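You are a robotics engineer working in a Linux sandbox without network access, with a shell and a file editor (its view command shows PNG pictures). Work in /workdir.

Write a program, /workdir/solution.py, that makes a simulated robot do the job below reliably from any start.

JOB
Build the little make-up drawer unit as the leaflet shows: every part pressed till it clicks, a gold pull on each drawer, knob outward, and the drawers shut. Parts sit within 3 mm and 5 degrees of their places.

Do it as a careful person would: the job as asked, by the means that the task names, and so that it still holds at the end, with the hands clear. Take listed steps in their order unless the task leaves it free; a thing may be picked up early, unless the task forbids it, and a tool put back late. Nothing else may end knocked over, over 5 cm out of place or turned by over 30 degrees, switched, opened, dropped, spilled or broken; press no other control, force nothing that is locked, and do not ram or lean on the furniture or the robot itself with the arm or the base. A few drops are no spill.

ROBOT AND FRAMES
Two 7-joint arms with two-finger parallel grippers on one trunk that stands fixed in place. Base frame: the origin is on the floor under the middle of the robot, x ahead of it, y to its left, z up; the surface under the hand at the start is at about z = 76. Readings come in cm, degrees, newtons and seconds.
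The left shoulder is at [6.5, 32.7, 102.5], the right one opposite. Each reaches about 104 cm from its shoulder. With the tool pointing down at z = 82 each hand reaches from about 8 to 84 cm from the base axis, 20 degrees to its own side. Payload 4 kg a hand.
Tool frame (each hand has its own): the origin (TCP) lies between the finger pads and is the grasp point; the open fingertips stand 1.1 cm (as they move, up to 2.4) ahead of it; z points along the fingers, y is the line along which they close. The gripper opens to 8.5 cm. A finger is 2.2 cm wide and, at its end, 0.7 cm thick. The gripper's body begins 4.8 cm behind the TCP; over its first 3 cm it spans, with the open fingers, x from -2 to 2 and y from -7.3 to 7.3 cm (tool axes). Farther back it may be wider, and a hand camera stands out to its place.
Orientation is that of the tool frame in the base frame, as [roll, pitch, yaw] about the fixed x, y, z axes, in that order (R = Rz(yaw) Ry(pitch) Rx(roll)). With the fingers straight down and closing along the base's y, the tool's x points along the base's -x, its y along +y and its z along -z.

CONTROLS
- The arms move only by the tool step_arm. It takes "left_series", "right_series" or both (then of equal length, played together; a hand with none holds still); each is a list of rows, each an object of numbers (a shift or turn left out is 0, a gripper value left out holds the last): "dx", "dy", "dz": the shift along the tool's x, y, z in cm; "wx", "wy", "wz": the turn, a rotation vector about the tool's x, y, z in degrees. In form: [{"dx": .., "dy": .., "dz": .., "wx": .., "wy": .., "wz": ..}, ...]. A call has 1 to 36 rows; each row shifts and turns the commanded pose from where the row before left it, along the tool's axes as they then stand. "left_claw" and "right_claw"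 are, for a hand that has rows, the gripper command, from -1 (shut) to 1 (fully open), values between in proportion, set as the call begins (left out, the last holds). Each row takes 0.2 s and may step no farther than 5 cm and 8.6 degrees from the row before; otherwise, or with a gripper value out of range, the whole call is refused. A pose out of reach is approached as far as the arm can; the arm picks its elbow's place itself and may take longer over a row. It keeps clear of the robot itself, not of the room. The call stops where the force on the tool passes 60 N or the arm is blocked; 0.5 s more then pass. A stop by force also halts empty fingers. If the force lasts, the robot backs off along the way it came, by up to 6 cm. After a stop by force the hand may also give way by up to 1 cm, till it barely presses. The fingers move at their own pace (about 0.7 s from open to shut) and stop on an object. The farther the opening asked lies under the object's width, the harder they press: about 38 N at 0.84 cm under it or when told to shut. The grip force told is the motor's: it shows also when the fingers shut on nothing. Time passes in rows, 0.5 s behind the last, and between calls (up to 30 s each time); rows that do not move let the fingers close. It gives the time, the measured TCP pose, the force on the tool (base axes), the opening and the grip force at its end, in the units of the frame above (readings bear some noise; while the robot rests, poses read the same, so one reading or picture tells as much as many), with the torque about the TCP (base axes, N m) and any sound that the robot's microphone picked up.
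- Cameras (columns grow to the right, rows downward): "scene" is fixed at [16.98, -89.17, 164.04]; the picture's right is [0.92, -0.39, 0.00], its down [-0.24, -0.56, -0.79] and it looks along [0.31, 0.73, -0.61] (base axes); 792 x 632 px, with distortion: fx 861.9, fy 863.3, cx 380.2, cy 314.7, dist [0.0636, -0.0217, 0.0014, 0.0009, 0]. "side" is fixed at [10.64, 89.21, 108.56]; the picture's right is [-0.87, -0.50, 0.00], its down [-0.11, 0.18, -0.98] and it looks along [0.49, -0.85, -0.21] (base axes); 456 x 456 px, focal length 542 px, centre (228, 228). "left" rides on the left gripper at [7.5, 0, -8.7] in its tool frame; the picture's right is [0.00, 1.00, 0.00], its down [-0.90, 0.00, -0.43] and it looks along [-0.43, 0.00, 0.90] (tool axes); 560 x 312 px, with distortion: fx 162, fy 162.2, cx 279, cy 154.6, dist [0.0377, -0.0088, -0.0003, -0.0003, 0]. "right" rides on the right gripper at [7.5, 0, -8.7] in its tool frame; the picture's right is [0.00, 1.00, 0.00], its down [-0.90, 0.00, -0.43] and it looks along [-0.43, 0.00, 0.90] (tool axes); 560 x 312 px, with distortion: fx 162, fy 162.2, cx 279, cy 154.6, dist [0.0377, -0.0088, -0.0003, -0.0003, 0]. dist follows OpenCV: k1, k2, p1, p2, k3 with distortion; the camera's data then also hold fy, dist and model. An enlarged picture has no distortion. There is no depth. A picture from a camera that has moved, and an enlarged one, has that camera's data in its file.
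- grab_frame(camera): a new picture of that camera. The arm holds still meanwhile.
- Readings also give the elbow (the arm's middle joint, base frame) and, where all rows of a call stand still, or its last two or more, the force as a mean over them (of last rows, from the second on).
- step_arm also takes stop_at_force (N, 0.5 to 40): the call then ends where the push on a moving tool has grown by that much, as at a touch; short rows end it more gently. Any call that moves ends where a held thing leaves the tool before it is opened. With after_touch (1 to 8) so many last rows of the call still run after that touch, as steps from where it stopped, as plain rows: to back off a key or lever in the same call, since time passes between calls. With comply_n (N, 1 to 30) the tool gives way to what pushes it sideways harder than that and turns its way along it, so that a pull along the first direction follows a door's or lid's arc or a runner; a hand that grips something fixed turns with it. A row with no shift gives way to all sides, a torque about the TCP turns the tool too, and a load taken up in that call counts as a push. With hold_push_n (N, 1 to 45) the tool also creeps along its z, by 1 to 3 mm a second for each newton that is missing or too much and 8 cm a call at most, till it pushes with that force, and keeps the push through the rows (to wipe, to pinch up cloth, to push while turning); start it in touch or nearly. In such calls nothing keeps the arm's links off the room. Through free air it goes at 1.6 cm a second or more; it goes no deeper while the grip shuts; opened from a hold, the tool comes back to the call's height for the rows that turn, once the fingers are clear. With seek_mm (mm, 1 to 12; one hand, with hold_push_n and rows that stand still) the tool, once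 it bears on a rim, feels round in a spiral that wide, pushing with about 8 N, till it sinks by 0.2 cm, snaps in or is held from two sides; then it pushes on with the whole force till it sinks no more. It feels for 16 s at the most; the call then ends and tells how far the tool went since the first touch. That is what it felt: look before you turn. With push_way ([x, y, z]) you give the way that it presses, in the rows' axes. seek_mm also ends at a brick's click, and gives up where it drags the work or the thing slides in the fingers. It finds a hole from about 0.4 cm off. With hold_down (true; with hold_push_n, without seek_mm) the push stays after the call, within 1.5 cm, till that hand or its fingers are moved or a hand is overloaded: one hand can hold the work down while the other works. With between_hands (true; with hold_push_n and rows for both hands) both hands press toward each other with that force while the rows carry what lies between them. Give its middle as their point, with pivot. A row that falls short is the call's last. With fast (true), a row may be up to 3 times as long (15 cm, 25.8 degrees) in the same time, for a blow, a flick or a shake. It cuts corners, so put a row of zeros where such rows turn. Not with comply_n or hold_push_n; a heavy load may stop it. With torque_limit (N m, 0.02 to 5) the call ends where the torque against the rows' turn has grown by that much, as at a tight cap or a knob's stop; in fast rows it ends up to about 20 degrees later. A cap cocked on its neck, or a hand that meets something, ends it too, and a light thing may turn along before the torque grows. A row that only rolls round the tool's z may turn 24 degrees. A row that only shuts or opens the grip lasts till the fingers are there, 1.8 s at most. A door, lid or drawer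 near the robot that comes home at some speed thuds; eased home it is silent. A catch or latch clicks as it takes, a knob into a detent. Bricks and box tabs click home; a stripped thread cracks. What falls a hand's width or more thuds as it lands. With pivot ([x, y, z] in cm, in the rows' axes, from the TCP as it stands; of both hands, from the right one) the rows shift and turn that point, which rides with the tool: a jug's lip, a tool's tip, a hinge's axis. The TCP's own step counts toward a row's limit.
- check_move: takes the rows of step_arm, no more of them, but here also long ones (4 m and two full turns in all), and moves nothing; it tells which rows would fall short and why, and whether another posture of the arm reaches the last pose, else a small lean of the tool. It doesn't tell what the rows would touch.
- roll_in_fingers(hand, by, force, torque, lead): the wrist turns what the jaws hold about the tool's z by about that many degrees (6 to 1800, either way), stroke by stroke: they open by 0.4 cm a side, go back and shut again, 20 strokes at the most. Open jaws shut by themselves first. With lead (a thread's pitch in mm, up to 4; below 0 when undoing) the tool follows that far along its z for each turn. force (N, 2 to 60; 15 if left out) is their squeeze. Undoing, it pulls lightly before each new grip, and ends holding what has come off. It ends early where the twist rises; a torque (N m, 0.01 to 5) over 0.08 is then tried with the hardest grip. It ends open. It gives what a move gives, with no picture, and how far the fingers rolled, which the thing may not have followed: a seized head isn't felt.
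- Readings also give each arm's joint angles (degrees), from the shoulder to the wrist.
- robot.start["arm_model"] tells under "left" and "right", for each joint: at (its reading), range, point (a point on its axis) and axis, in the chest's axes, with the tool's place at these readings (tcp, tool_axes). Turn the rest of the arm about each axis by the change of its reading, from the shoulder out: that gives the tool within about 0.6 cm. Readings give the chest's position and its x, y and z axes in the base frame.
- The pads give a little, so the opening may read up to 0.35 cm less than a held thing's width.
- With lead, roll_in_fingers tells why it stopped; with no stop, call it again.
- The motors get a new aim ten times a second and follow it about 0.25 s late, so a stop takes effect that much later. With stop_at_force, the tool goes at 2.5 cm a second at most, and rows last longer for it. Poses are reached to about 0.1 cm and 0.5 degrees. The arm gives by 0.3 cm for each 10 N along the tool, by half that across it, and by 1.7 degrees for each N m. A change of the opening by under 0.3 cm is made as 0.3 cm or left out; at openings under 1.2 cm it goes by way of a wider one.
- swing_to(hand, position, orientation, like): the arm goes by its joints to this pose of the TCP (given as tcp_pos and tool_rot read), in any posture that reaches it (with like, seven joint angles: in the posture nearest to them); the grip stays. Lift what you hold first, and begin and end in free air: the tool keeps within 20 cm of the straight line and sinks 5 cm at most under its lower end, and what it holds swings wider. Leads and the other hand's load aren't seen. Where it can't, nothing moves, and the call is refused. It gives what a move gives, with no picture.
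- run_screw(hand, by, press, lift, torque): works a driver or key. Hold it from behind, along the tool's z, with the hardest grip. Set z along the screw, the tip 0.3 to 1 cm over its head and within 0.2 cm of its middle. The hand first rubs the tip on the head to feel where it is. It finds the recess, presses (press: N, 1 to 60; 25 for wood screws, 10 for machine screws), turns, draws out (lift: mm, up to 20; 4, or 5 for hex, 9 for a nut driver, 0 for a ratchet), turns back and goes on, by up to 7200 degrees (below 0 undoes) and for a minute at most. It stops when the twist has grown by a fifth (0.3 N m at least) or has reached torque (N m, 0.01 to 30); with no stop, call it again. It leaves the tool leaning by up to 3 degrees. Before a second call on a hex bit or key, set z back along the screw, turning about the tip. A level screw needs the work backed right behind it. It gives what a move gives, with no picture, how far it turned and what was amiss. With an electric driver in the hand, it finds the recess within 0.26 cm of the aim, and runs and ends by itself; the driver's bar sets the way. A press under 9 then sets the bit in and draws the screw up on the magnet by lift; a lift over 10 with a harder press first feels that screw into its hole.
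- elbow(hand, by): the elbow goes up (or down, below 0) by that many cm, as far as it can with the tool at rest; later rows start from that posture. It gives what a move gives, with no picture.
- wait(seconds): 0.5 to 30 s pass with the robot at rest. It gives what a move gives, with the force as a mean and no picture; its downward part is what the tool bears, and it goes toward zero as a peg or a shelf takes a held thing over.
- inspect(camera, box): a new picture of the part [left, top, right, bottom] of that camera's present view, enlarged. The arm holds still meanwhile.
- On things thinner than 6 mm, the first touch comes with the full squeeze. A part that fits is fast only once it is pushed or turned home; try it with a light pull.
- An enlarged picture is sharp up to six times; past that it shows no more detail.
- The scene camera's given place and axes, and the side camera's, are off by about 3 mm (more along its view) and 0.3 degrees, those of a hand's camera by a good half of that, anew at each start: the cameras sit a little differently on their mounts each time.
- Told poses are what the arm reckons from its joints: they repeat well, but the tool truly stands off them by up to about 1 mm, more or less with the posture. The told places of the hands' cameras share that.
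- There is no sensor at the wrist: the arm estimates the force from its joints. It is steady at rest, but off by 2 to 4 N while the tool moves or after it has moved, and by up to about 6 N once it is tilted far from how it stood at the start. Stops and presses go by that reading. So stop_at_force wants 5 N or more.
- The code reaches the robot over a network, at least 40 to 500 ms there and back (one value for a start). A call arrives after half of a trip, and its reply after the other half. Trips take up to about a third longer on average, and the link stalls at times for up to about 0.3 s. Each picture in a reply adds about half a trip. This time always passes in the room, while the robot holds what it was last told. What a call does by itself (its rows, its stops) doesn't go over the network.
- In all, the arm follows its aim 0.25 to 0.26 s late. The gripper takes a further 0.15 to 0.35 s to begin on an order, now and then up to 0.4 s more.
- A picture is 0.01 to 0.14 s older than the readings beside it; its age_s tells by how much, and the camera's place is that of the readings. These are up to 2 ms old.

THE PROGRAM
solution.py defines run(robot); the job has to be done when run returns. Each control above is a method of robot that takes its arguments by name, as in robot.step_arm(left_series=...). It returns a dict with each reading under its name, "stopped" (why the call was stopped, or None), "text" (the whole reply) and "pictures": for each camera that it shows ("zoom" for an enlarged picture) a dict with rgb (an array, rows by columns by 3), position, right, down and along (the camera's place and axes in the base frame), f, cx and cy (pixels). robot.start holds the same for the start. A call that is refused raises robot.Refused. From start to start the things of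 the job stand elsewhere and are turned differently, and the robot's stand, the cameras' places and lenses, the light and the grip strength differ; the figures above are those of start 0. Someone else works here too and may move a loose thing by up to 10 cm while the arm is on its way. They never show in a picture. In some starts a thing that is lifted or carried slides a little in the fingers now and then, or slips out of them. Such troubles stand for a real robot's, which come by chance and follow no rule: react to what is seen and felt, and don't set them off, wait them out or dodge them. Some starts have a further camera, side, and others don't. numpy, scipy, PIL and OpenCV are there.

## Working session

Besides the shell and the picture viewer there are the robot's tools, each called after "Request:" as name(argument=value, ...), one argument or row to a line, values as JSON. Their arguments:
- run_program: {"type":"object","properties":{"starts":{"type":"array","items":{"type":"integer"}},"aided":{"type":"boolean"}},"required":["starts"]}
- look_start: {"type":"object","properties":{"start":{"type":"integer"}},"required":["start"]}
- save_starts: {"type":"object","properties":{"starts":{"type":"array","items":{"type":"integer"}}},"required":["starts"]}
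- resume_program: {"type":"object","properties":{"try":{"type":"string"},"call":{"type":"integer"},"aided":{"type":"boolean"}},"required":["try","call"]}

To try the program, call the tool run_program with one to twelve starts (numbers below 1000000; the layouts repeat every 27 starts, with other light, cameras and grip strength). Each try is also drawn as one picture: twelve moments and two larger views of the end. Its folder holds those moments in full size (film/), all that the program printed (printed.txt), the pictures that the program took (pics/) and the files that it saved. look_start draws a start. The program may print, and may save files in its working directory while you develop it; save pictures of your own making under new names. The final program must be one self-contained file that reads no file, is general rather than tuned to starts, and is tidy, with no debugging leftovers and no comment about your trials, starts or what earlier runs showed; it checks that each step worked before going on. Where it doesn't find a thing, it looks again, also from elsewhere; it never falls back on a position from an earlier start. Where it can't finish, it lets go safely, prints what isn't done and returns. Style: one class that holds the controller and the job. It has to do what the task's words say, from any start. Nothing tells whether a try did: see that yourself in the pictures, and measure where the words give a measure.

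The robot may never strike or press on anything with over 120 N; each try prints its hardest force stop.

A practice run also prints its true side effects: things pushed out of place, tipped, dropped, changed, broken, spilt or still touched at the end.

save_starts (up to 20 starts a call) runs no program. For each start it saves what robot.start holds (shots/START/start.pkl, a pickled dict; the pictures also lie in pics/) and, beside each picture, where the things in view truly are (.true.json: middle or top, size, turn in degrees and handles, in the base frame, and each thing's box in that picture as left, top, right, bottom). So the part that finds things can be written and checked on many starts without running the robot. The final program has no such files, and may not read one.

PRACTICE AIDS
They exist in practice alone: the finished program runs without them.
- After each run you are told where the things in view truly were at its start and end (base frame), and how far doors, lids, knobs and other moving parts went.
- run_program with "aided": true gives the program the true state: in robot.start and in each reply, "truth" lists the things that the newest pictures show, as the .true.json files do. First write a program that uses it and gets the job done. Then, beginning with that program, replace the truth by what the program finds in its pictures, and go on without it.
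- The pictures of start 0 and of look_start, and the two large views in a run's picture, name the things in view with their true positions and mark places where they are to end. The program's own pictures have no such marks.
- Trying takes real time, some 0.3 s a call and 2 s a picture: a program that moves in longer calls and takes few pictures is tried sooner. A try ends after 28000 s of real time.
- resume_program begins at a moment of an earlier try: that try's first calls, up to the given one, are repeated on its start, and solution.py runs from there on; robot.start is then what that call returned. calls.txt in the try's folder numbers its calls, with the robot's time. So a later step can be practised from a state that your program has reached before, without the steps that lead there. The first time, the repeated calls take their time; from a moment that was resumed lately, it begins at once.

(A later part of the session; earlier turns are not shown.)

```bash
cd /workdir && sed -n 420,780p src/d_ctrl.py
```

```text
        return room([(SHAPES[kind].bounds[None], pose)], things) > -0.9

    def is_covered(self, name, pose):
        """Whether a loose part lies over a part at pose."""
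        above = [(shape_of(n).boxes, self.poses[n]) for n in self.loose(*PAINTED) if n != 'plinth'
                 and middle_of(n, self.poses[n])[2] > pose[2, 3] + 0.5]
        return room([(shape_of(name).bounds[None], shift(z=1.5) @ pose)], above) < -0.2

    def best_fit(self, names, views, starts, spread):
        """Which of the named parts explains the most edges in the views, and how: merit, share, name and pose."""
        def trial(name, start, tries):
            self.put(name, start)
            shape, others = self.model(name)
            self.forget(name)
            pose, share = fit(views, shape, start, spread, shift(*middle_of(name, start)), others, tries)
            return (share - 0.45) * sum(len(seen_edges(v, shape, pose, others)[0]) for v in views), share, name, pose

        unlike = {len(self.family(name)): name for name in names}.values()
        rough = sorted((trial(name, start, 500) for name in unlike for start in starts), key=first_of)
        return max((trial(name, pose, 1500) for *_, name, pose in rough[-6:]), key=first_of)

    def examine(self, names, spot, variant):
        """Looks closely whether one of the named parts lies at a spot, and how. If so, its pose is kept."""
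        kind, board = kind_of(names[0]), self.poses['board']
        views = self.close_views(middle_of(kind, spot), 3.2 if kind == 'pull' else 8.5, variant)

        def search(pose):
            if kind == 'pull':
                seats = [self.poses[n] @ PULL_SEAT for n in self.loose('drawer') if len(self.family(n)) == 1]
                starts = resting_poses(pose, board) + [seat @ shift(z=height) @ turn(y=angle) for seat in seats
                                                       if np.linalg.norm((seat - pose)[:2, 3]) < 3
                                                       for height in (0.4, 0.9, 1.4) for angle in (0, -20, 20)]
                return self.best_fit(names, views, starts, (0.3, 0.3, 0.2, 4, 4, 6))
            starts = [pose @ turn(z=yaw) for yaw in range(0, 360, 90)] if kind in SCATTERED else [
                shift(z=z) @ pose for z in (0, -0.5, 0.5)]
            return self.best_fit(names, views, starts, (0.3, 0.3, 0.25, 4, 4, 2))

        _, share, name, pose = found = search(spot)
        if share < 0.8:
            _, share, name, pose = max(found, search(pose), key=first_of)
        self.note('examined', name, spot, pose, share)
        sunken = carry(pose, SHAPES[kind].corners)[:, 2].min() < self.poses['table'][2, 3] - 1.5
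        if share < 0.53 or sunken or kind == 'pull' and not self.is_vacant(kind, pose):
            return
        if kind == 'pull':
            pose = self.likelier_way_up(names, pose)
        elif kind == 'drawer' and len(self.family(name)) == 1:
            front, back = (notch_contrast(views, p) for p in (pose, pose @ HALF_TURN))
            self.note('notch', front, back)
            if abs(front - back) < (0.8, 0.5, 0)[variant]:
                return
            pose = pose if front > back else pose @ HALF_TURN
        self.put(name, pose)

    def likelier_way_up(self, names, pose):
        """A pull looks the same upside down. Its top is taken to be where it was, or else up or off the board."""
        top = 0.3 * (unit(way_out(pose, self.poses['board'])) + (0, 0, 1))
        known = [name for name in names if name in self.former]
        if known:
            top += self.former.pop(min(known, key=lambda n: gap_between(self.former[n], pose)[0]))[:3, 2]
        return pose if pose[:3, 2] @ top > 0 else pose @ OVER

    def missing(self, *kinds):
        return [name for name in PARTS if kind_of(name) in kinds and name not in {*self.poses, *self.fitted}]

    def check_parts(self, views, spots):
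        """Doubts the loose parts that do not lie where they were."""
        for name in self.loose(*KINDS):
            kind, pose = kind_of(name), self.poses[name]
            if kind == 'plinth' and len(self.family(name)) > 1:
                seen, share = self.measure(name, views, (0.5, 0.5, 0.05, 0.1, 0.1, 2))
                unmoved = share > 0.42
                self.put(name, seen)
            elif name in RACKED:
                seen, share = self.measure(name, views, (0.2, 0.2, 0.1, 2, 2, 1), tries=500)
                unmoved = share > 0.45 and gap_between(seen, pose)[1] < 3
            else:
                distance, angle = (1.6, 90) if kind == 'pull' else (1, 6)
                unmoved = any(np.linalg.norm((pose - spot)[:2, 3]) < distance
                              and abs(wrap(2 * (yaw_of(pose) - yaw_of(spot)))) / 2 <= angle for spot in spots[kind])
            if not unmoved:
                self.note('lost', name)
                self.doubt(name)

    def spots_after_fall(self, name, views):
        """Where a missing part may be: upright under where it was last seen, where its paint shows, or in its rack."""
        if name in self.former:
            last_seen = place_of(self.former[name])
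            if name == 'back':
                sides = [(shape_of(n).boxes, self.poses[n]) for n in self.poses if kind_of(n) == 'side']
                starts = [pose for pose in leaning_poses(*last_seen[:2])
                          if room([(shape_of(name).boxes, pose)], sides) > -0.3]
                yield self.best_fit([name], views, starts, (0.5, 1, 0.4, 1, 4, 3))[3]
            if (spot := find_painted(views, kind_of(name), self.poses, last_seen)) is not None:
                yield spot
        if name in RACKED:
            yield self.poses['board'] @ RACKED[name]

    def find_parts(self, variant):
        """Checks that the loose parts lie where they were, and looks for those that do not."""
        board = self.poses['board']
        views = self.overview(board, 38, variant)
        spots = {kind: find_gold(views, board[2, 3]) if kind == 'pull' else find_rims(views, kind, board[2, 3])
                 for kind in SCATTERED if self.loose(kind) or self.missing(kind)}
        self.check_parts(views, spots)
        if 'plinth' in self.former:
            spots['plinth'].insert(0, self.former['plinth'])
        for kind in spots:
            near = (spot for spot in spots[kind] if (np.abs((spot - board)[:2, 3]) < (21, 51)).all())
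            free = (spot for spot in near if self.is_vacant(kind, spot))
            for spot in itertools.islice(free, len(self.missing(kind)) + 3):
                if self.missing(kind):
                    self.examine(self.missing(kind), spot, variant)
        for name in self.missing(*PAINTED):
            alike = self.missing(kind_of(name))
            for spot in self.spots_after_fall(name, views) if alike else ():
                self.examine(alike, spot, variant)
                if self.missing(kind_of(name)) != alike:
                    break
        for name in self.missing(*KINDS):
            if name in self.former and self.is_covered(name, self.former[name]):
                self.put(name, self.former[name])

    def survey(self):
        for variant in range(3):
            if 'board' not in self.poses:
                self.find_fixtures(variant)
            if 'board' in self.poses:
                self.find_parts(variant)
            if not self.missing(*KINDS):
                return
        raise RuntimeError(f'a {kind_of(self.missing(*KINDS)[0])} is not to be found')

    # ------------------------------------------------------------ grasping

    def choose_grasp(self, name, targets, grasps=None):
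        """The best way to take a part from where it is to one of the targets, or None."""
        pose = self.poses[name]
        ends = list(itertools.product(targets, (np.eye(4), *SYMMETRIES.get(kind_of(name), ()))))
        top = max(p[2, 3] for p in (pose, *targets)) + 4.5

        def effort_at(hand, part, grasp):
            return sum(effort(hand, shift(z=z - part[2, 3]) @ part @ grasp.pose) for z in (part[2, 3], top)) / 2

        options = []
        for grasp, hand in itertools.product(grasps or GRASPS[kind_of(name)], [self.hand] if self.load else SIDES):
            cost = grasp.cost + effort_at(hand, pose, grasp) + 0.5 * (hand != self.hand)
            cost += 4 * sum(h == hand and gap_between(tool, pose @ grasp.pose)[1] < 25 for h, tool in self.awkward)
            for rank, (target, symmetry) in enumerate(ends if cost < np.inf else ()):
                total = cost + effort_at(hand, target @ symmetry, grasp) + 0.02 * rank
                if total < np.inf:
                    options.append(Record(cost=total, hand=hand, grasp=grasp, target=target, symmetry=symmetry))
        idle = {hand: [(hand_boxes(0) + (-4, 4), self.parks[OTHER_HAND[hand]])] for hand in SIDES}
        everything, others = self.things(), self.things(without=self.family(name))
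        best, rooms = None, {}
        for option in sorted(options, key=lambda o: o.cost):
            if best and option.cost > best.cost:
                break
            grasp, key, end = option.grasp, (id(option.grasp), option.hand), option.target @ option.symmetry
            if key not in rooms:
                rooms[key] = [hand_room(pose @ grasp.pose, grasp.width, play, everything + idle[option.hand])
                              for play in (0.9, 0.55)]
            if max(rooms[key]) > 0.05:
                end_room = hand_room(end @ grasp.pose, grasp.width, 0.55,
                                     others + self.bodies(name, end) + idle[option.hand])
                option.play = 0.9 if rooms[key][0] > 0.19 else 0.55
                option.cost += 20 * (max(0, 0.2 - max(rooms[key])) + max(0, 0.2 - end_room)) + 2 * (0.9 - option.play)
                if end_room > 0.05 and (not best or option.cost < best.cost):
                    best = option
        return best

    def approach(self, name, plan):
        """Brings the hand near to its grasp and measures the part from there. Gives the pose of the grasp."""
        grasp, self.subject, self.width = plan.grasp, name, plan.grasp.width
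        self.note('PLAN', name, plan.hand, plan.cost, plan.play, grasp.pose)
        self.use(plan.hand)
        self.chosen = self.poses[name] @ grasp.pose
        near = self.chosen @ shift(z=-4.5), grasp.width and grasp.width + 2 * plan.play
        self.travel(*near)
        if self.is_flipped():
            self.park()
            self.travel(*near)
        self.correct(self.root(name), [self.look_at(self.root(name))], (0.3, 0.3, 0.1, 0.7, 0.7, 2))
        return self.poses[name] @ grasp.pose

    def take(self, name, plan):
        grasp = plan.grasp
        tool = self.approach(name, plan)
        self.go(tool @ shift(z=-3), tool @ shift(z=grasp.sink), pace=1.0, stop_at_force=12)
        slip = inverse(self.tool()) @ tool
        self.move(opening=0, rest=5)
        if grasp.becomes:
            self.move(self.poses[name] @ grasp.swing @ grasp.becomes.pose, pace=0.7, rest=3)
            grasp, self.width = grasp.becomes, grasp.becomes.width
            self.poses[name] = self.poses['board'] @ RACKED[name] @ plan.symmetry
        if not -0.2 < self.opening() - grasp.width < 0.3:
            raise RuntimeError(f'the fingers missed the {kind_of(name)}')
        self.grip = shift(slip[0, 3], 0, slip[2, 3]) @ turn(y=rotvec_of(slip)[1]) @ inverse(plan.symmetry @ grasp.pose)
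        self.origin = self.poses[name] = self.poses[name] @ inverse(plan.symmetry)
        self.load = name

    def pick(self, name, plan):
        self.take(name, plan)
        self.go(shift(z=MARGINS[kind_of(name)] + 0.4) @ self.aims[self.hand], pace=1.0)

    def let_go(self):
        self.load = None
        self.move(opening=self.width + 1.1, rest=4)
        self.move(self.aims[self.hand] @ shift(z=-4.5), pace=1.5, rest=2)
        self.resync()

    def set_down(self, target):
        name = self.load
        self.travel(shift(z=MARGINS[kind_of(name)] + 0.8) @ target @ inverse(self.grip))
        pose, share = self.measure_load([self.look_at(name)], doubt=2)
        if share > 0.5:
            self.accept(name, pose, share)
        goal = target @ inverse(self.grip)
        self.move(shift(z=1.5) @ goal, shift(z=0.4) @ goal, shift(z=-0.15) @ goal, pace=0.5, stop_at_force=10)
        self.let_go()
        self.put(name, target)

    def drag_to_edge(self, name):
        """Drags a flat-lying part till one end juts out over the board's front edge, where it can be pinched."""
        board, pose = self.poses['board'], self.poses[name]
        x, y, _ = middle_of(name, inverse(board) @ pose)
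        heading = wrap(2 * np.degrees(np.arctan2(pose[1, 0], pose[0, 0]))) / 2
        target = board @ shift(-11.2, np.clip(y, -25, 25)) @ turn(z=-heading) @ shift(-x, -y) @ inverse(board) @ pose
        plan = self.choose_grasp(name, [target], DIVIDER_DRAGS)
        if plan:
            tool = self.approach(name, plan)
            height = board[2, 3] + fingertip(self.width) - 0.1
            tool = shift(*tool[:2, 3], height) @ turn(z=lean_and_heading(tool)[1]) @ DOWN
            self.go(tool @ shift(z=-3), tool, pace=1.0)
            self.move(opening=self.width - 0.1, rest=5)
            self.go(target @ inverse(pose) @ tool, pace=1.0)
            self.let_go()
            self.put(name, target @ inverse(pose) @ self.poses[name])

    def grip_suits(self, target):
        """Whether the held panel can be pressed in at the target: that takes a grip near its upper edge's middle."""
        x, y, z = carry(inverse(self.grip), (0, 0, 1.4))
        return (np.hypot(x, y) < 3.2 and z > shape_of(self.load).bounds[2, 1] - 3
                and effort(self.hand, target @ inverse(self.grip)) < np.inf)

    def plan_meeting(self, target):
        """Where and how the other hand can take the held panel by its upper edge, best so as to reach the target."""
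        taker, given = OTHER_HAND[self.hand], inverse(self.grip)
        middle = shift(*middle_of(self.load))
        options = []
        for grasp, flip in itertools.product(GRASPS[kind_of(self.load)], (np.eye(4), middle @ OVER @ inverse(middle))):
            taken = flip @ grasp.pose
            gap = hand_room(taken, grasp.width, 0.9, [(hand_boxes(self.width + 1.1), given)])
            up, left = -unit(given[:3, 2] + taken[:3, 2]), SIDES[taker] * unit(given[:3, 2] - taken[:3, 2])
            facing = np.eye(4)
            facing[:3, :3] = np.cross(left, up), left, up
            for yaw, symmetry in itertools.product((0, -25, 25), (np.eye(4), HALF_TURN)) if gap > 0.25 else ():
                meeting = MEETING @ turn(z=yaw) @ facing @ inverse(middle)
                cost = (grasp.cost - min(gap, 1.5) + effort(self.hand, meeting @ given) + effort(taker, meeting @ taken)
                        + min(effort(taker, target @ symmetry @ grasp.pose), 50))
                options.append(Record(cost=cost, hand=taker, grasp=grasp, symmetry=symmetry, play=0.9, flip=flip,
                                      giver=meeting @ given))
        return min((option for option in options if option.cost < np.inf), key=lambda o: o.cost, default=None)

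    def hand_over(self, target):
        """Passes the held panel to the other hand."""
        name, plan = self.load, self.plan_meeting(target)
        if not plan:
            raise RuntimeError(f'the {kind_of(name)} cannot be handed over')
        self.grip = self.grip @ plan.flip
        self.travel(plan.giver)
        self.accept(name, *self.measure_load([self.look_at(name)], doubt=3))
        keeper = self.hand, self.width, self.grip
        self.hand, self.load = plan.hand, None
        try:
            self.travel(self.poses[name] @ plan.grasp.pose @ shift(z=-12))
            self.take(name, plan)
            self.origin = self.poses['board'] @ RACKED[name]
            keeper, (self.hand, self.width, _) = (self.hand, self.width, self.grip), keeper
        finally:
            self.let_go()
            self.park()
            (self.hand, self.width, self.grip), self.load = keeper, name

    # ------------------------------------------------------------ making room

    def is_bench(self, name, place):
        """Whether a drawer at this place can be worked on from its front, well away from the board's edges."""
        local = inverse(self.poses['board']) @ place
        x, y, _ = place_of(local @ PULL_SEAT)
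        others = self.things(without=(*self.family(name), *self.loose('pull'), 'board', 'table'))
        return (tilt_of(local) < 2 and abs(yaw_of(local)) < 100 and x > -6.2 and abs(y) < 36
                and room([(KNOB_SPACE, place)], others) > 0)

    def free_places(self, name, spaces):
        """Level places for a part, one in each zone of the board, the roomiest and nearest first.

        A pull is best kept from the front edge and to the left of the unit, where the drawers are."""
        shape, board, is_pull = shape_of(name), self.poses['board'], kind_of(name) == 'pull'
        things = [(shape_of(n).bounds[None], p) for n, p in self.poses.items()
                  if n not in (*self.family(name), 'board', 'table')] + list(spaces)
        zones = {}
        for x, y, yaw in itertools.product(np.arange(-10.5, 11, 1.5), np.arange(-37.5, 38, 1.5),
                                           [0] if is_pull else [0, 90, -90]):
            place = shift(x, y, -shape.bounds[2, 0]) @ turn(z=yaw)
            if (np.abs(carry(place, 0.85 * shape.corners)) < SHAPES['board'].bounds[:, 1] + (-0.5, -0.5, 99)).all():
                gap = room([(shape.bounds[None], board @ place)], things)
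                if gap > 0.7:
                    cost = gap_between(board @ place, self.poses[name])[0] / 20 + abs(yaw) / 100 - min(gap, 3 + is_pull)
                    cost += is_pull * (0.4 * max(0, -4.5 - x) + 0.15 * max(0, 5 - y))
                    zones.setdefault((x // 6, y // (15 if is_pull else 4.5), yaw), []).append((cost, board @ place))
        return [place for _, place in sorted((min(zone, key=first_of) for zone in zones.values()), key=first_of)]

    def benches(self, name, places):
        return [place for place in places if self.is_bench(name, place)][:12]

    def plan_for(self, name, targets, grasps=None, spaces=()):
        """A way to take a part to one of the targets. If there is none, the part or a neighbour is moved first."""
        near = sorted(set(self.loose(*MOVABLE)) - {name},
                      key=lambda n: room(self.bodies(n, self.poses[n]), self.bodies(name, self.poses[name])))
        movers = iter([name, name, *near[:1], name, *near[1:2], name, name])
        lifts = LIFTS.get(kind_of(name))
        while not (plan := self.choose_grasp(name, targets, grasps)
                   or lifts and self.choose_grasp(name, [self.poses[name]], lifts)):
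            keep_clear = [*spaces, (shape_of(name).bounds[None] + (-3, 3), self.poses[name])]
            keep_clear += [(shape_of(name).bounds[None], target) for target in targets[:1]]
            if not any(n in self.loose(*MOVABLE) and self.put_aside(n, keep_clear) for n in movers):
                raise RuntimeError(f'the {kind_of(name)} cannot be taken')
        return plan

    def put_aside(self, name, spaces):
        """Moves a part to a free place outside the spaces, if it can.

        A pull is righted as far as one grasp allows; its top must not point away from the robot for the next grasp."""
        places = self.free_places(name, spaces)
        choices = [self.benches(name, places)] * (kind_of(name) == 'drawer') + [places[:12]]
        if kind_of(name) == 'pull':
            places = [place @ turn(z=yaw) for place in places[:10] for yaw in range(0, 360, 45)]
            choices = [[place @ stance for place in places if (place @ stance)[0, 2] < 0.1]
                       for stance in PULL_STANCES if -135 < tilt_of(stance) - tilt_of(self.poses[name]) < 45]
        grasps = [Grasp(inverse(self.grip), self.width, 0.0)] if self.load else kind_of(name) == 'pull' and PULL_GRASPS
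        plan = next(filter(None, (self.choose_grasp(name, targets, grasps) for targets in choices)), None)
        if plan:
            if not self.load:
                self.pick(name, plan)
            self.set_down(plan.target)
        return bool(plan)

    def clear(self, spaces, without=()):
        """Takes the loose parts out of the spaces."""
        for _ in range(8):
            inside = [n for n in self.loose(*MOVABLE) if n not in without
                      and room(self.bodies(n, self.poses[n]), spaces) < 0]
            if not inside:
                return
            if not any(self.put_aside(name, spaces) for name in inside):
                name = inside[0]
                plan = self.plan_for(name, self.free_places(name, spaces)[:12], spaces=spaces)
                self.pick(name, plan)
                self.set_down(plan.target)
        raise RuntimeError('there is no room beside the plinth')
```

```bash
cd /workdir && sed -n 780,1090p src/d_ctrl.py
```

```text
        raise RuntimeError('there is no room beside the plinth')

    def right_fallen(self):
        """Sets the drawers and the tray that lie aslant or on top of something on free places."""
        for name in sorted(self.loose('drawer', 'tray'), key=lambda n: -self.poses[n][2, 3]):
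            if tilt_of(self.poses[name]) > 5 or self.poses[name][2, 3] > BOARD_HEIGHT + 0.6:
                self.put_aside(name, [(APRON_SPACE, self.poses['plinth'])])

    # ------------------------------------------------------------ fitting

    def height_over(self, pose):
        """How far the hand stands above where it would be with the held part at pose."""
        return self.tool()[2, 3] - (pose @ inverse(self.grip))[2, 3]

    def hook_in(self, seat, joint):
        """Dips one corner of the held part into its slot, draws it to the slot's end and lets the rest down."""
        axis = np.cross((0, 0, 1), unit(joint.corner))
        across = np.cross((0, 0, 1), joint.way)
        full_tilt = np.degrees(0.325 / np.linalg.norm(joint.corner))

        def pose(height, along=-0.3, tilt=1.0, aside=0.0):
            return (seat @ shift(*joint.corner + along * joint.way + aside * across + (0, 0, joint.depth + height))
                    @ turn(*tilt * full_tilt * axis) @ shift(*-joint.corner))

        self.creep([pose(height) for height in (1.0, 0.7, 0.45, 0.25)])
        dipped = pose(-0.4)
        self.follow(pose(0.25), dipped)
        for aside in (0.15, 0.3):
            if self.height_over(dipped) > 0.18:
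                self.follow(dipped, pose(-0.4, aside=aside), pose(-0.4, aside=-aside), dipped, pace=0.1)
        if self.height_over(dipped) > 0.22:
            return False
        sunk = pose(-joint.depth, 0.1, 0)
        self.follow(dipped, pose(-0.4, 0.1), pose(-0.55, 0.2, 0.4), pose(-0.6, 0.15, 0), sunk, pace=0.15)
        return self.height_over(seat) < 0.5

    def feel_in(self, seat, joint):
        """Lowers the held part straight into its seat, feeling round for the way in if it meets the rim."""
        self.creep([shift(z=joint.depth + height) @ seat for height in (1.0, 0.7, 0.45, 0.25)])
        calm = self.force()
        self.nudge([0, 0, -1.45], pace=0.2, stop_at_force=9)
        if self.height_over(seat) > joint.depth - 0.7:
            self.move(self.tool(), pace=0.5)
            self.move(rest=10, hold_push_n=15, seek_mm=3, push_way=(-self.tool()[2, :3]).tolist())
            self.aims[self.hand] = shift(z=-max(0, (self.force() - calm)[2]) / STIFFNESS) @ self.tool()
        return self.height_over(seat) < joint.depth - 0.7

    def press(self, limit, calm):
        """Presses straight down, harder and harder, till something clicks; then eases off."""
        for _ in range(3 + limit // 4):
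            push = self.force() - calm
            if self.clicked or push[2] > limit:
                break
            self.nudge([*0.03 * push[:2], -0.45])
        self.note('pressed', self.force() - calm, self.clicked)
        self.move(self.tool(), pace=0.5)

    def regrip(self):
        """Lets the held part, which may have jammed askew in its seat, settle there, and grips it anew."""
        self.move(opening=self.width + 0.9, rest=4)
        self.move(opening=0, rest=5)

    def mount(self, base, seat):
        """Puts the held part, which hovers near its seat in base, into that seat and presses it till it clicks."""
        name, root = self.load, self.root(base)
        joint, is_tray = JOINTS[kind_of(name)], name == 'tray'
        self.clicked = False

        def over(height):
            return self.poses[base] @ seat @ shift(*(0, 0, joint.depth + height) - 0.6 * joint.way) @ inverse(self.grip)

        for _ in range(5):
            if is_tray:
                self.go(shift(*1.7 * (self.poses[name] - self.tool())[:2, 3]) @ over(3), pace=2.0)
            self.sight(root, doubt=3)
            if effort(self.hand, over(0)) == np.inf:
                raise RuntimeError(f'the {kind_of(name)} has turned in the fingers')
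            self.go(*[over(3)] * is_tray, over(1.3), pace=1.0)
            self.sight(root, covered=is_tray)
            calm = self.force()
            entered = (self.feel_in if kind_of(name) == 'pull' else self.hook_in)(self.poses[base] @ seat, joint)
            for extra in (0, 5) if entered else ():
                self.press(joint.force + extra, calm)
                if self.clicked or is_tray:
                    break
                self.regrip()
            if self.clicked or entered and is_tray:
                break
            seated = self.height_over(self.poses[base] @ seat) < 0.5
            self.go(shift(z=joint.depth + 2) @ self.tool(), pace=1.0)
            self.resync()
            if seated and kind_of(name) == 'pull':
                self.grip, self.origin = self.grip @ OVER, self.origin @ OVER
                self.put(name, self.poses[name] @ OVER)
                raise RuntimeError('a pull does not click that way up')
        else:
            self.subject = root
            raise RuntimeError(f'the {kind_of(name)} does not go into its seat')
        self.note('MOUNTED', name, inverse(self.poses[base] @ seat) @ self.poses[name])
        self.let_go()
        self.attach(name, base, seat)
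        self.correct(root, [self.look_at(root)], (0.25, 0.25, 0.05, 0.2, 0.2, 1.5))

    def fit_part(self, name, base, seat):
        if name in self.fitted:
            return
        if not self.load:
            self.pick(name, self.plan_for(name, [self.poses[base] @ seat]))
        target, kind = self.poses[base] @ seat, kind_of(name)
        for _ in range(3):
            if name in RACKED and not self.grip_suits(target):
                self.hand_over(target)
        if name == 'back':
            x, y, _ = middle_of(name, inverse(target) @ self.poses[name])
            if x < -0.5 or not -14 < y < 3:
                self.travel(target @ shift(y=-14.5) @ BEHIND @ inverse(self.grip))
            self.go(target @ BEHIND @ inverse(self.grip), pace=2.0)
        else:
            self.travel(shift(z=JOINTS[kind].depth + MARGINS[kind] + 0.8) @ target @ inverse(self.grip))
        self.mount(base, seat)

    def fit_back(self):
        if not self.load:
            self.clear([(BACK_SPACE, self.poses['plinth'])])
        self.fit_part('back', 'plinth', BACK_SEAT)

    def fit_divider(self):
        if np.abs(self.outline('divider')[:, 2] - BOARD_HEIGHT - 0.15).max() < 0.6:
            self.drag_to_edge('divider')
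        self.fit_part('divider', 'tray', DIVIDER_SEAT)

    def fit_tray(self):
        """Sets the tray on the panels and presses it home in its middle, where it cannot tip."""
        self.fit_part('tray', 'plinth', TRAY_SEAT)
        if not self.clicked:
            tool = self.approach('tray', self.plan_for('tray', [self.poses['tray']], TRAY_POKES))
            self.go(tool, pace=1.5)
            calm = self.force()
            self.nudge([0, 0, -1.0])
            self.press(45, calm)
            self.go(tool, tool @ shift(z=-4.5), pace=1.5)
            self.resync()
        if not self.clicked:
            raise RuntimeError('the tray does not click')

    # ------------------------------------------------------------ the drawers

    def slide_in(self, name, seat):
        """Takes a drawer by its knob and slides it into the unit."""
        def pose(out):
            return self.poses['plinth'] @ seat @ shift(-out, 0, 0.13)

        plan = self.choose_grasp(name, [pose(0)], KNOB_GRASPS)
        if not plan:
            self.stand_at_apron(name)
        self.pick(name, plan or self.plan_for(name, [pose(0)], KNOB_GRASPS))
        self.travel(self.poses['plinth'] @ DRAWER_SEATS[0] @ shift(-12.5, 0, 0.13) @ inverse(self.grip))
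        self.go(pose(12.5) @ inverse(self.grip), pace=2.0)
        for _ in range(4):
            self.sight('plinth', doubt=3)
            self.go(pose(11) @ inverse(self.grip), pace=1.0)
            self.sight('plinth')
            self.creep([pose(out) for out in (10.7, 10.3, 10, 9.7)])
            self.follow(pose(9.7), pose(8.5), pace=0.3)
            self.sight('plinth', doubt=2)
            if (inverse(pose(0)) @ self.poses[name])[0, 3] > -9.0:
                break
            self.nudge(-3 * self.poses['plinth'][:3, 0], pace=1.0)
        else:
            raise RuntimeError('the drawer does not go in')
        self.go(pose(7) @ inverse(self.grip), pose(1.5) @ inverse(self.grip), pace=0.8)
        self.sight('plinth')
        self.creep([pose(out) @ shift(z=-0.08) for out in (0.9, 0.4, -0.1)])
        self.let_go()
        self.attach(name, 'plinth', seat)

    def stands_out(self, name):
        """How far a drawer stands out of the unit, as both hands see it from beside it."""
        self.park()
        gaps = []
        for hand in SIDES:
            view = self.look_at('plinth', hand=hand)
            seen = self.measure('plinth', [view], (0.3, 0.3, 0.25, 0.2, 0.2, 1))[0]
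            pose, share = self.measure(name, [moved(view, self.poses['plinth'] @ inverse(seen))], (0.5, 0, 0, 0, 0, 0))
            gaps.append((share, -(inverse(self.poses[name]) @ pose)[0, 3]))
        self.note('gaps', name, gaps)
        return np.average([gap for _, gap in gaps], weights=[share ** 4 + 1e-6 for share, _ in gaps])

    def shut(self, name):
        """Checks that a drawer is shut, and pushes it with the fingertips if it is not."""
        for _ in range(3):
            if self.stands_out(name) < 0.15:
                return
            tool = self.approach(name, self.plan_for(name, [self.poses[name]], DRAWER_POKES))
            self.go(tool, pace=1.5)
            self.nudge(2.15 * self.poses[name][:3, 0], pace=0.3, rest=2)
            self.go(tool, tool @ shift(z=-3), pace=1.0)
        raise RuntimeError('a drawer does not shut')

    def stand_at_apron(self, name):
        apron, spaces = level(self.poses['plinth']) @ APRON, [(APRON_SPACE, self.poses['plinth'])]
        self.clear(spaces, without=[name])
        distance, angle = gap_between(self.poses[name], apron)
        if distance > 1 or angle > 6:
            self.pick(name, self.plan_for(name, [apron], spaces=spaces))
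            self.set_down(apron)

    def next_drawer(self):
        """Chooses the drawer to fit next, and stands it where it can get its pull if it has none."""
        def rank(name):
            gap = room(self.bodies(name, self.poses[name]), [(APRON_SPACE, self.poses['plinth'])])
            return gap > 0, -len(self.family(name)), not self.is_bench(name, self.poses[name]), gap

        name = min(self.loose('drawer'), key=rank)
        if len(self.family(name)) == 1 and not self.is_bench(name, self.poses[name]):
            places = self.free_places(name, ())
            plan = self.choose_grasp(name, self.benches(name, places))
            if plan:
                self.pick(name, plan)
                self.set_down(plan.target)
            else:
                self.stand_at_apron(name)
        return name

    def fit_drawer(self, seat):
        """Gives a drawer its pull and slides it in."""
        name = next((n for n, (_, place) in self.fitted.items() if place is seat), None)
        if not name:
            name = self.next_drawer()
            spaces = [(APRON_SPACE, self.poses['plinth']), (KNOB_SPACE, self.poses[name])]
            if len(self.family(name)) == 1:
                pulls = sorted(self.loose('pull'), key=lambda n: room(self.bodies(n, self.poses[n]), spaces))
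                pull = next((n for n in pulls if self.choose_grasp(n, [self.poses[name] @ PULL_SEAT])), pulls[0])
                self.clear(spaces, without=[name, pull])
                self.fit_part(pull, name, PULL_SEAT)
            self.clear(spaces, without=[name])
            self.slide_in(name, seat)
        self.shut(name)

    # ------------------------------------------------------------ the whole job

    def recover(self, kinds):
        """After a setback: puts a held part of the given kinds back, backs off, and doubts the part concerned."""
        self.aims[self.hand] = self.tool()
        name = self.load
        if not name:
            self.let_go()
            self.park()
        elif kind_of(name) in kinds:
            if kind_of(name) == 'pull' and self.is_flipped():
                self.unwind()
            inside = room(self.bodies(name, self.poses[name]), self.things(without=self.family(name))) < 0.5
            if kind_of(name) == 'drawer' and inside:
                self.go(shift((self.poses['plinth'] @ APRON - self.poses[name])[0, 3]) @ self.tool(), pace=1.0)
            if kind_of(name) not in MOVABLE or not self.put_aside(name, [(APRON_SPACE, self.poses['plinth'])]):
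                self.set_down(self.origin)
            self.doubt(name)
        if self.subject != self.load and self.subject in self.loose(*MARGINS):
            self.doubt(self.subject)

    def carry_out(self, step, look_first):
        """Tries a step till it has worked. Tells what kept it from working, if it never did."""
        self.awkward, self.chosen = [], None
        for attempt in range(10):
            try:
                if attempt:
                    self.recover(MOVABLE if attempt < 2 else MARGINS)
                if (attempt or look_first) and not self.load:
                    self.survey()
                    self.right_fallen()
                step()
                return None
            except self.setbacks as setback:
                trouble = str(setback)
                self.note('SETBACK', trouble)
        return trouble

    def give_up(self):
        """Puts down what is held, if need be just where it is."""
        with suppress(*self.setbacks):
            self.recover(MARGINS)
        with suppress(*self.setbacks):
            if self.load:
                self.nudge([0, 0, BOARD_HEIGHT - self.tool()[2, 3]], stop_at_force=8)
                self.let_go()

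    def build(self):
        steps = [('left side panel', partial(self.fit_part, 'side 1', 'plinth', SIDE_SEATS[0]), True),
                 ('right side panel', partial(self.fit_part, 'side 2', 'plinth', SIDE_SEATS[1]), False),
                 ('back panel', self.fit_back, False),
                 *((f'{storey} drawer', partial(self.fit_drawer, seat), True)
                   for storey, seat in zip(('bottom', 'middle', 'top'), DRAWER_SEATS)),
                 ('top tray', self.fit_tray, True),
                 ('divider', self.fit_divider, False),
                 ('shutting the drawers', lambda: [self.shut(name) for name in DRAWERS], False)]
        self.ready_arms()
        for done, (label, step, look_first) in enumerate(steps):
            self.tag = label
            trouble = self.carry_out(step, look_first)
            if trouble:
                print(f'Stopped: {trouble}. Not done:', ', '.join(step[0] for step in steps[done:]))
                self.give_up()
                break
        with suppress(*self.setbacks):
            self.park()

    def note(self, *a):
        pass
```

```bash
cd /workdir && cat src/a_geom.py
```

```text
"""Builds the make-up drawer unit: panels, pulls, drawers, top tray and divider.

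Lengths are in cm, angles in degrees, poses are 4 x 4 matrices in the base frame. The frame of a part has
x toward its back, y to its left and z up.
"""
import itertools
from collections import namedtuple
from contextlib import suppress
from functools import partial
from types import SimpleNamespace as Record

import cv2
import numpy as np
from scipy import ndimage
from scipy.spatial.transform import Rotation


# ---------------------------------------------------------------- poses

def shift(x=0.0, y=0.0, z=0.0):
    pose = np.eye(4)
    pose[:3, 3] = x, y, z
    return pose


def turn(x=0.0, y=0.0, z=0.0):
    """The turn by a rotation vector."""
    pose = np.eye(4)
    pose[:3, :3] = cv2.Rodrigues(np.radians([x, y, z], dtype=float))[0]
    return pose


def inverse(pose):
    return np.linalg.inv(pose)


def place_of(pose):
    return pose[:3, 3]


def rotvec_of(pose):
    return Rotation.from_matrix(pose[:3, :3]).as_rotvec(degrees=True)


def yaw_of(pose):
    return np.degrees(np.arctan2(pose[1, 0] - pose[0, 1], pose[0, 0] + pose[1, 1]))


def tilt_of(pose):
    return np.degrees(np.arccos(np.clip(pose[2, 2], -1, 1)))


def level(pose):
    return shift(*place_of(pose)) @ turn(z=yaw_of(pose))


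def carry(pose, points):
    return np.asarray(points, float) @ pose[:3, :3].T + pose[:3, 3]


def gap_between(a, b):
    """The distance and the angle between two poses."""
    return np.linalg.norm(place_of(a) - place_of(b)), np.linalg.norm(rotvec_of(inverse(a) @ b))


def unit(v):
    return v / np.maximum(np.linalg.norm(v, axis=-1, keepdims=True), 1e-9)


def rows_through(poses):
    """The rows of a move that leads from each pose to the next."""
    steps = (inverse(a) @ b for a, b in zip(poses, poses[1:]))
    return [dict(zip(('dx', 'dy', 'dz', 'wx', 'wy', 'wz'), map(float, [*place_of(s), *rotvec_of(s)]))) for s in steps]


def first_of(items):
    return items[0]


def wrap(angle):
    return (angle + 180) % 360 - 180


DOWN = turn(y=180)
HALF_TURN = turn(z=180)
OVER = turn(x=180)


# ---------------------------------------------------------------- the kit

def mirrored(box):
    """A box (x0, x1, y0, y1, z0, z1) and its mirror image in y."""
    x0, x1, y0, y1, z0, z1 = box
    return [box, (x0, x1, -y1, -y0, z0, z1)]


def corners_of(boxes):
    return np.array([c for box in boxes for c in itertools.product(*np.reshape(box, (3, 2)))])


def clearance(boxes, pose, other_boxes, other_pose):
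    """How far two sets of boxes are apart at least; negative where they overlap."""
    first, second = pose[:3, :3].T, other_pose[:3, :3].T
    crossed = np.cross(first[:, None], second).reshape(9, 3)
    axes = np.vstack([first, second, unit(crossed[np.linalg.norm(crossed, axis=1) > 0.02])])
    (middles, radii), (other_middles, other_radii) = (
        (carry(p, b.mean(-1)) @ axes.T, (b[..., 1] - b[..., 0]) @ np.abs(axes @ p[:3, :3]).T / 2)
        for b, p in ((boxes, pose), (other_boxes, other_pose)))
    return (np.abs(middles[:, None] - other_middles) - radii[:, None] - other_radii).max(-1).min()


def room(movers, things):
    """The least clearance between two lists of boxes with their poses."""
    return min((clearance(*mover, *thing) for mover in movers for thing in things), default=np.inf)


def solid(boxes, density=5, bevel=0.02):
    """A union of boxes, with points along its edges and the normals of the two faces that meet there."""
    boxes = np.reshape(boxes, (-1, 3, 2)).astype(float)
    cuts = [np.unique(boxes[:, axis].round(4)) for axis in range(3)]
    middles = np.stack(np.meshgrid(*((c[1:] + c[:-1]) / 2 for c in cuts), indexing='ij'), -1)[..., None, :]
    filled = np.pad(((middles > boxes[..., 0]) & (middles < boxes[..., 1])).all(-1).any(-1), 1)
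    rows = []
    for along in range(3):
        a, b = (along + 1) % 3, (along + 2) % 3
        cells = filled.transpose(a, b, along)
        for i, j in itertools.product(range(len(cuts[a])), range(len(cuts[b]))):
            start = 0
            for kind, run in itertools.groupby(map(tuple, cells[i:i + 2, j:j + 2, 1:-1].reshape(4, -1).T)):
                end = start + len(list(run))
                low, high, start = cuts[along][start], cuts[along][end], end
                if sum(kind) not in (1, 3):
                    continue
                convex = sum(kind) == 1
                signs = (1 if convex else -1) * (1 - 2 * np.array(divmod(kind.index(convex), 2)))
                for t in np.linspace(low, high, int(density * np.sqrt(high - low)) + 3)[1:-1]:
                    axes = np.eye(3)[[a, b, along]]
                    rows.append((np.array([cuts[a][i], cuts[b][j], t]) @ axes, axes[2],
                                 signs[0] * axes[0], signs[1] * axes[1], convex))
    points, tangents, first, second, convex = map(np.array, zip(*rows))
    bounds = np.stack([boxes[..., 0].min(0), boxes[..., 1].max(0)], 1)
    return Record(boxes=boxes, bounds=bounds, corners=corners_of([bounds]), points=points, tangents=tangents,
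                  normals=(first, second), convex=convex, bevel=bevel * convex)


def joined(shapes, poses):
    """One shape made of several that are turned by right angles at most."""
    boxes = np.vstack([np.sort(carry(p, s.boxes.transpose(0, 2, 1)).transpose(0, 2, 1)) for s, p in zip(shapes, poses)])
    tangents, first, second = (np.vstack([v @ p[:3, :3].T for v, p in zip(vectors, poses)])
                               for vectors in zip(*((s.tangents, *s.normals) for s in shapes)))
    return Record(boxes=boxes, points=np.vstack([carry(p, s.points) for s, p in zip(shapes, poses)]), tangents=tangents,
                  normals=(first, second), convex=np.concatenate([s.convex for s in shapes]),
                  bevel=np.concatenate([s.bevel for s in shapes]))


SHAPES = {
    'plinth': solid([(-5.6, 5.6, -7, 7, 0, 0.6), (-5.6, 4.25, -5.45, 5.45, 0.6, 1.6), (-5.6, -5.15, -7, 7, 0.6, 1.6),
                     (3.95, 4.25, -7, 7, 0.6, 1.6), (4.85, 5.6, -7, 7, 0.6, 1.6),
                     *mirrored((-5.6, 5.6, 6.05, 7, 0.6, 1.6))], bevel=0),
    'side': solid([(-4.5, 4.5, -0.25, 0.25, 0, 12.2), (-4.5, 4.5, -0.64, 0.64, 4.27, 4.45),
                   (-4.5, 4.5, -0.64, 0.64, 7.77, 7.97)]),
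    'back': solid([(-0.25, 0.25, -6, 6, 0, 12.2)]),
    'drawer': solid([(-4.7, 4.7, -5.4, 5.4, 0, 0.3), (4.4, 4.7, -5.4, 5.4, 0, 3), (-4.7, -4.4, -5.4, 5.4, 0, 1.4),
                     *mirrored((-4.7, -4.4, 0.65, 5.4, 0, 3)), *mirrored((-4.7, 4.7, 5.1, 5.4, 0, 3))]),
    'pull': solid([(-1.075, 0.425, -1.2, 1.2, -0.8, 0.8), (0.425, 0.825, -0.6, 0.6, -0.8, 0.8),
                   (0.825, 1.075, -1.0, 1.0, -0.8, 0.8)], density=7, bevel=0.05),
    'tray': solid([(-5.6, 5.6, -7, 7, 0, 1.3), (-5.6, -5.2, -7, 7, 0, 3.2), (5.2, 5.6, -7, 7, 0, 5.2),
                   *mirrored((-5.6, 5.6, 6.6, 7, 0, 3.2)), *mirrored((-5.2, -4.6, 0.2, 0.5, 0, 3.2)),
                   *mirrored((4.6, 5.2, 0.2, 0.5, 0, 3.2))]),
    'divider': solid([(-5.15, 5.15, -0.15, 0.15, 0, 3.4)]),
    'rack': solid([(-3.2, 3.2, -1.1, 1.1, 0, 1.6)]),
    'board': solid([(-12.5, 12.5, -40, 40, -0.9, 0)]),
    'table': solid([(-60, 60, -90, 90, -5, 0)], density=0),
    'leaflet': solid([(0, 5, -22, 22, 0, 31)], density=0),
}


def kind_of(name):
    return name.split()[0]


def shape_of(name):
    return SHAPES[kind_of(name)]


def middle_of(name, pose=np.eye(4)):
    return carry(pose, shape_of(name).bounds.mean(1))


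# ---------------------------------------------------------------- the hand and the arm

CAMERA_MOUNT = np.array([7.5, 0.0, -8.7])
CAMERA_AXES = np.array([[0, 1, 0], [-0.9029, 0, -0.4299], [-0.4299, 0, 0.9029]])
SHOULDERS = {'left': np.array([6.0, 33.0, 102.5]), 'right': np.array([6.0, -33.0, 102.5])}
SIDES = {'left': 1, 'right': -1}
OTHER_HAND = {'left': 'right', 'right': 'left'}
UPPER_ARM, FOREARM, WRIST_TO_TCP, MAX_STRETCH = 42.1, 31.4, 30.95, 72.8
FULL_OPENING = 8.5


def fingertip(opening):
    """How far the fingertips stand ahead of the TCP."""
    return 2.4 - 5.715 + np.sqrt(5.715 ** 2 - (opening / 2 - 0.6) ** 2)


def pad_boxes(opening):
    half, tip = opening / 2, fingertip(opening)
    return mirrored((-1.1, 1.1, half, half + 0.7, tip - 3.75, tip))


def finger_boxes(opening):
    half, tip = opening / 2, fingertip(opening)
    return pad_boxes(opening) + mirrored((-0.8, 0.8, half + 0.7, half + 1.35, tip - 4.2, tip - 0.65))


def body_boxes(opening):
    half, tip = opening / 2, fingertip(opening)
    return [*mirrored((-1.8, 1.8, half, half + 3.3, tip - 6.2, tip - 3.9)),
            (-2, 2, -6.3 - opening / 8, 6.3 + opening / 8, -9, -4.8), (-3.8, 3.8, -4, 4, -30, -10),
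            (-5.4, -2.7, -2.2, 2.2, -12, -8.2), (6.3, 10, -1.4, 1.4, -12.3, -8.2), (3, 7.5, -4.7, 4.7, -17.5, -14.5)]


def hand_boxes(opening):
    return np.reshape(finger_boxes(opening) + body_boxes(opening), (-1, 3, 2))


def hand_room(tool, width, play, things):
    """The room round the hand as it comes in to a grasp with that much play on either side."""
    coming = [(hand_boxes(width + 2 * play), tool @ shift(z=-back)) for back in (0, 2, 4)]
    return room([*coming, (hand_boxes(width + 0.6), tool)], things)


def pad_outline():
    """The straight edges of the wide open pads, whose ends are rounded."""
    tip = fingertip(FULL_OPENING) - 0.25
    pads = solid(mirrored((-1.1, 1.1, 4.25, 4.93, tip - 3.5, tip)), density=15, bevel=0)
    (x, _, z), (_, across, lengthwise) = pads.points.T, np.abs(pads.tangents.T) > 0.5
    keep = lengthwise & (z < tip - 0.5) & (z > tip - 2.5) | across & (z > tip - 1) & (x > 0)
    return Record(boxes=pads.boxes, points=pads.points[keep], tangents=pads.tangents[keep],
                  normals=[n[keep] for n in pads.normals], convex=pads.convex[keep], bevel=pads.bevel[keep])


def posture(hand, tool):
    """With the elbow up and a little outward: the arm's stretch, the forearm's roll and the wrist's bend and twist."""
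    axis = tool[:3, 2]
    arm = place_of(tool) - WRIST_TO_TCP * axis - SHOULDERS[hand]
    stretch = np.linalg.norm(arm)
    length, ahead = min(stretch, UPPER_ARM + FOREARM), unit(arm)
    outward = SIDES[hand] * unit(np.array([-ahead[1], ahead[0], 0]))
    elbow = 0.94 * unit(np.array([0, 0, 1]) - ahead[2] * ahead) + 0.34 * outward
    part = (length ** 2 + FOREARM ** 2 - UPPER_ARM ** 2) / (2 * length)
    forearm, hinge = unit(part * ahead - np.sqrt(max(FOREARM ** 2 - part ** 2, 0)) * elbow), np.cross(ahead, elbow)
    x, y, z = forearm @ tool[:3, :3]
    return stretch, *np.degrees([np.arctan2(axis @ hinge, axis @ np.cross(forearm, hinge)),
                                 np.arccos(np.clip(z, -1, 1)), np.arctan2(y, x)])


def winding(hand, tool):
    """How far forearm and wrist together are turned; unlike either, this holds good with the wrist straight."""
    _, roll, _, twist = posture(hand, tool)
    return roll + twist if abs(roll + twist) < 240 else wrap(roll + twist)


def lean_and_heading(tool):
    """A tool's orientation as the lean of its axis from straight down (a rotation vector) and a turn about it."""
    axis = tool[:3, 2]
    lean = unit(np.array([axis[1], -axis[0], 0])) * np.degrees(np.arccos(np.clip(-axis[2], -1, 1)))
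    return lean, yaw_of(turn(*-lean) @ tool @ DOWN)


def effort(hand, tool):
    """How awkward a pose is for an arm; infinite where it cannot take it."""
    if tool[2, 2] > -0.45:
        return np.inf
    stretch, roll, bend, twist = posture(hand, tool)
    if not (32 < stretch < MAX_STRETCH and 15 < bend < 112 and abs(twist) < 150):
        return np.inf
    strains = [(stretch - 65) / 4, (abs(roll) - 80) / 15, (abs(twist) - 110) / 25, (bend - 95) / 12, (35 - bend) / 12]
    return np.sum(np.maximum(strains, 0) ** 2) + 2 * (1 + tool[2, 2])


def within_reach(hand, tool):
    """The pose, drawn in toward the shoulder as far as need be."""
    arm = place_of(tool) - WRIST_TO_TCP * tool[:3, 2] - SHOULDERS[hand]
    excess = np.linalg.norm(arm[:2]) - np.sqrt(max(MAX_STRETCH ** 2 - arm[2] ** 2, 0))
    return shift(*-max(excess, 0) * unit(arm[:2])) @ tool


# ---------------------------------------------------------------- grasps

# The tool's pose in the part's frame, the width between the pads, how little the grasp is liked, and how much
# farther the fingertips go to be sure of touching down. A grasp that begins askew has the swing of the part that
# brings it into line with the fingers, and the grasp that it then becomes.
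Grasp = namedtuple('Grasp', 'pose width cost sink swing becomes', defaults=[0.0, None, None])


def tips_at(frame, width, cost, depth=0.0, sink=0.0):
    """The grasp that comes down the frame's z and closes along its y, with the fingertips at depth under its origin."""
    return Grasp(frame @ DOWN @ shift(z=depth - fingertip(width)), width, cost, sink)


def pinches(frame, width, leans, room, cost=0.0):
    """Grasps on a wall whose upper edge runs along the frame's x, with room for the fingertips below that edge."""
    grasps = []
    for lean, flip in itertools.product(leans, (0, 180)):
        sag = np.cos(np.radians(lean)) + 1.1 * abs(np.sin(np.radians(lean)))
        pads = frame @ shift(z=-min(1.0, room - sag)) @ turn(y=lean) @ turn(z=flip)
        grasps.append(tips_at(pads, width, cost + (lean / 40) ** 2, depth=1.0))
    return grasps


def wall_grasps(walls, offsets, width, room, leans=(0, -15, 15, -30, 30, -45, 45)):
    """Grasps along walls given as (x, y, z, yaw) of the middle of their upper edges."""
    return [grasp for *place, yaw in walls for offset in offsets for grasp in
            pinches(shift(*place) @ turn(z=yaw) @ shift(offset), width, leans, room, (offset / 4) ** 2)]


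def pull_grasps():
    """Grasps on a pull from all sides, across any of its three pairs of faces."""
    pairs = [(shift(-0.85), 2.4, 0.5), (shift(-0.3), 2.4, 0.6), (turn(z=90), 2.15, 0.0), (turn(x=90), 1.6, 0.5)]
    return [tips_at(frame @ turn(y=angle) @ turn(z=flip), width, cost + 2 * (0.55 - depth), depth)
            for frame, width, cost in pairs for angle in range(0, 360, 15) for flip in (0, 180)
            for depth in (0.55, 0.25, -0.05)]


def askew(grasp, edge, across, skew):
    """A pinch turned about the edge that it holds, for a panel that lies too flat to be taken along its face."""
    turned, swing = (edge @ shift(z=-depth) @ turn(x=skew) @ shift(z=depth) @ inverse(edge) for depth in (0.7, across))
    width = (grasp.width + 1.4 * abs(np.sin(np.radians(skew)))) / np.cos(np.radians(skew))
    return Grasp(turned @ grasp.pose, width, grasp.cost + 2 + (skew / 20) ** 2, swing=swing, becomes=grasp)


def edge_grasps(length, height, thickness, yaw=0, skews=()):
    """Grasps on all four edges of a panel."""
    edges = [(0, length, height), (90, height, length), (180, length, height), (270, height, length)]
    grasps = []
    for (angle, along, across), end in itertools.product(edges, (0, -1, 1)):
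        edge = turn(z=yaw) @ shift(z=height / 2) @ turn(y=angle) @ shift(end * (along / 2 - 1.5), 0, across / 2)
        grasps += pinches(edge, thickness, range(-60, 61, 20), 3)
        grasps += [askew(grasp, edge, across, skew) for skew in skews
                   for grasp in pinches(edge, thickness, (0, -25, 25), 1.4)]
    return grasps


def face_grasps(height, width, stand_off, offsets):
    """Grasps from either face of a panel, across a band along it whose middle lies at that height."""
    return [tips_at(shift(offset, 0, height) @ turn(x=face) @ turn(z=flip), width, 2 + rank / 4, -stand_off, sink=0.5)
            for rank, offset in enumerate(offsets) for face in (90, -90) for flip in (0, 180)]


PULL_GRASPS = pull_grasps()
GRASPS = {
    'side': wall_grasps([(0, 0, 12.2, 0)], (0, -1.5, 1.5), 0.5, 3),
    'back': wall_grasps([(0, 0, 12.2, 90)], (0, -1, 1, -2, 2), 0.5, 2.2, range(-60, 61, 10)),
    'divider': wall_grasps([(0, 0, 3.4, 0)], (0, -2, 2), 0.3, 1.6),
    'drawer': wall_grasps([(0, 5.25, 3, 0), (0, -5.25, 3, 0), (4.55, 0, 3, 90), (-4.55, 0, 3, 90)],
                          (0, -2.6, 2.6), 0.3, 2.2),
    'tray': wall_grasps([(0, 6.8, 3.2, 0), (0, -6.8, 3.2, 0)], (0, -2.5, 2.5), 0.4, 1.65)
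    + wall_grasps([(5.4, 0, 5.2, 90)], (0, -3, 3), 0.4, 1.8),
    'pull': [grasp for grasp in PULL_GRASPS if tilt_of(grasp.pose) > 149],
}

# Grasps that only serve to lift a fallen panel, which the other hand then takes over.
LIFTS = {'side': edge_grasps(9, 12.2, 0.5) + face_grasps(6.12, 3.7, 0.55, (0, -1.5, 1.5, -3, 3)),
         'back': edge_grasps(12, 12.2, 0.5, 90, (-45, -30, -15, 15, 30, 45)),
         'divider': edge_grasps(10.3, 3.4, 0.3) + face_grasps(1.7, 3.4, -0.3, (-3, 3, -4, 4, -1.5, 1.5, 0))}
DIVIDER_DRAGS = face_grasps(1.7, 3.4, 0.3, (0, -1.5, 1.5, -3, 3, -4, 4))

KNOB_GRASPS = [tips_at(shift(-6.3, 0, 2.45) @ turn(y=-lean) @ HALF_TURN, 2.4, ((lean - 45) / 20) ** 2, depth=0.6)
               for lean in (35, 45, 55)]
DRAWER_POKES = [tips_at(shift(-8.3, 0, 2.2) @ turn(y=-lean) @ HALF_TURN @ shift(1.1), 0, ((lean - 45) / 20) ** 2)
                for lean in (35, 45, 55)]
TRAY_POKES = [tips_at(shift(0, 0, 2.3) @ turn(z=heading) @ turn(y=-lean) @ HALF_TURN, 0, (lean / 30) ** 2)
              for heading in (-40, 0, 40) for lean in (0, 10, 20, 30)]
```

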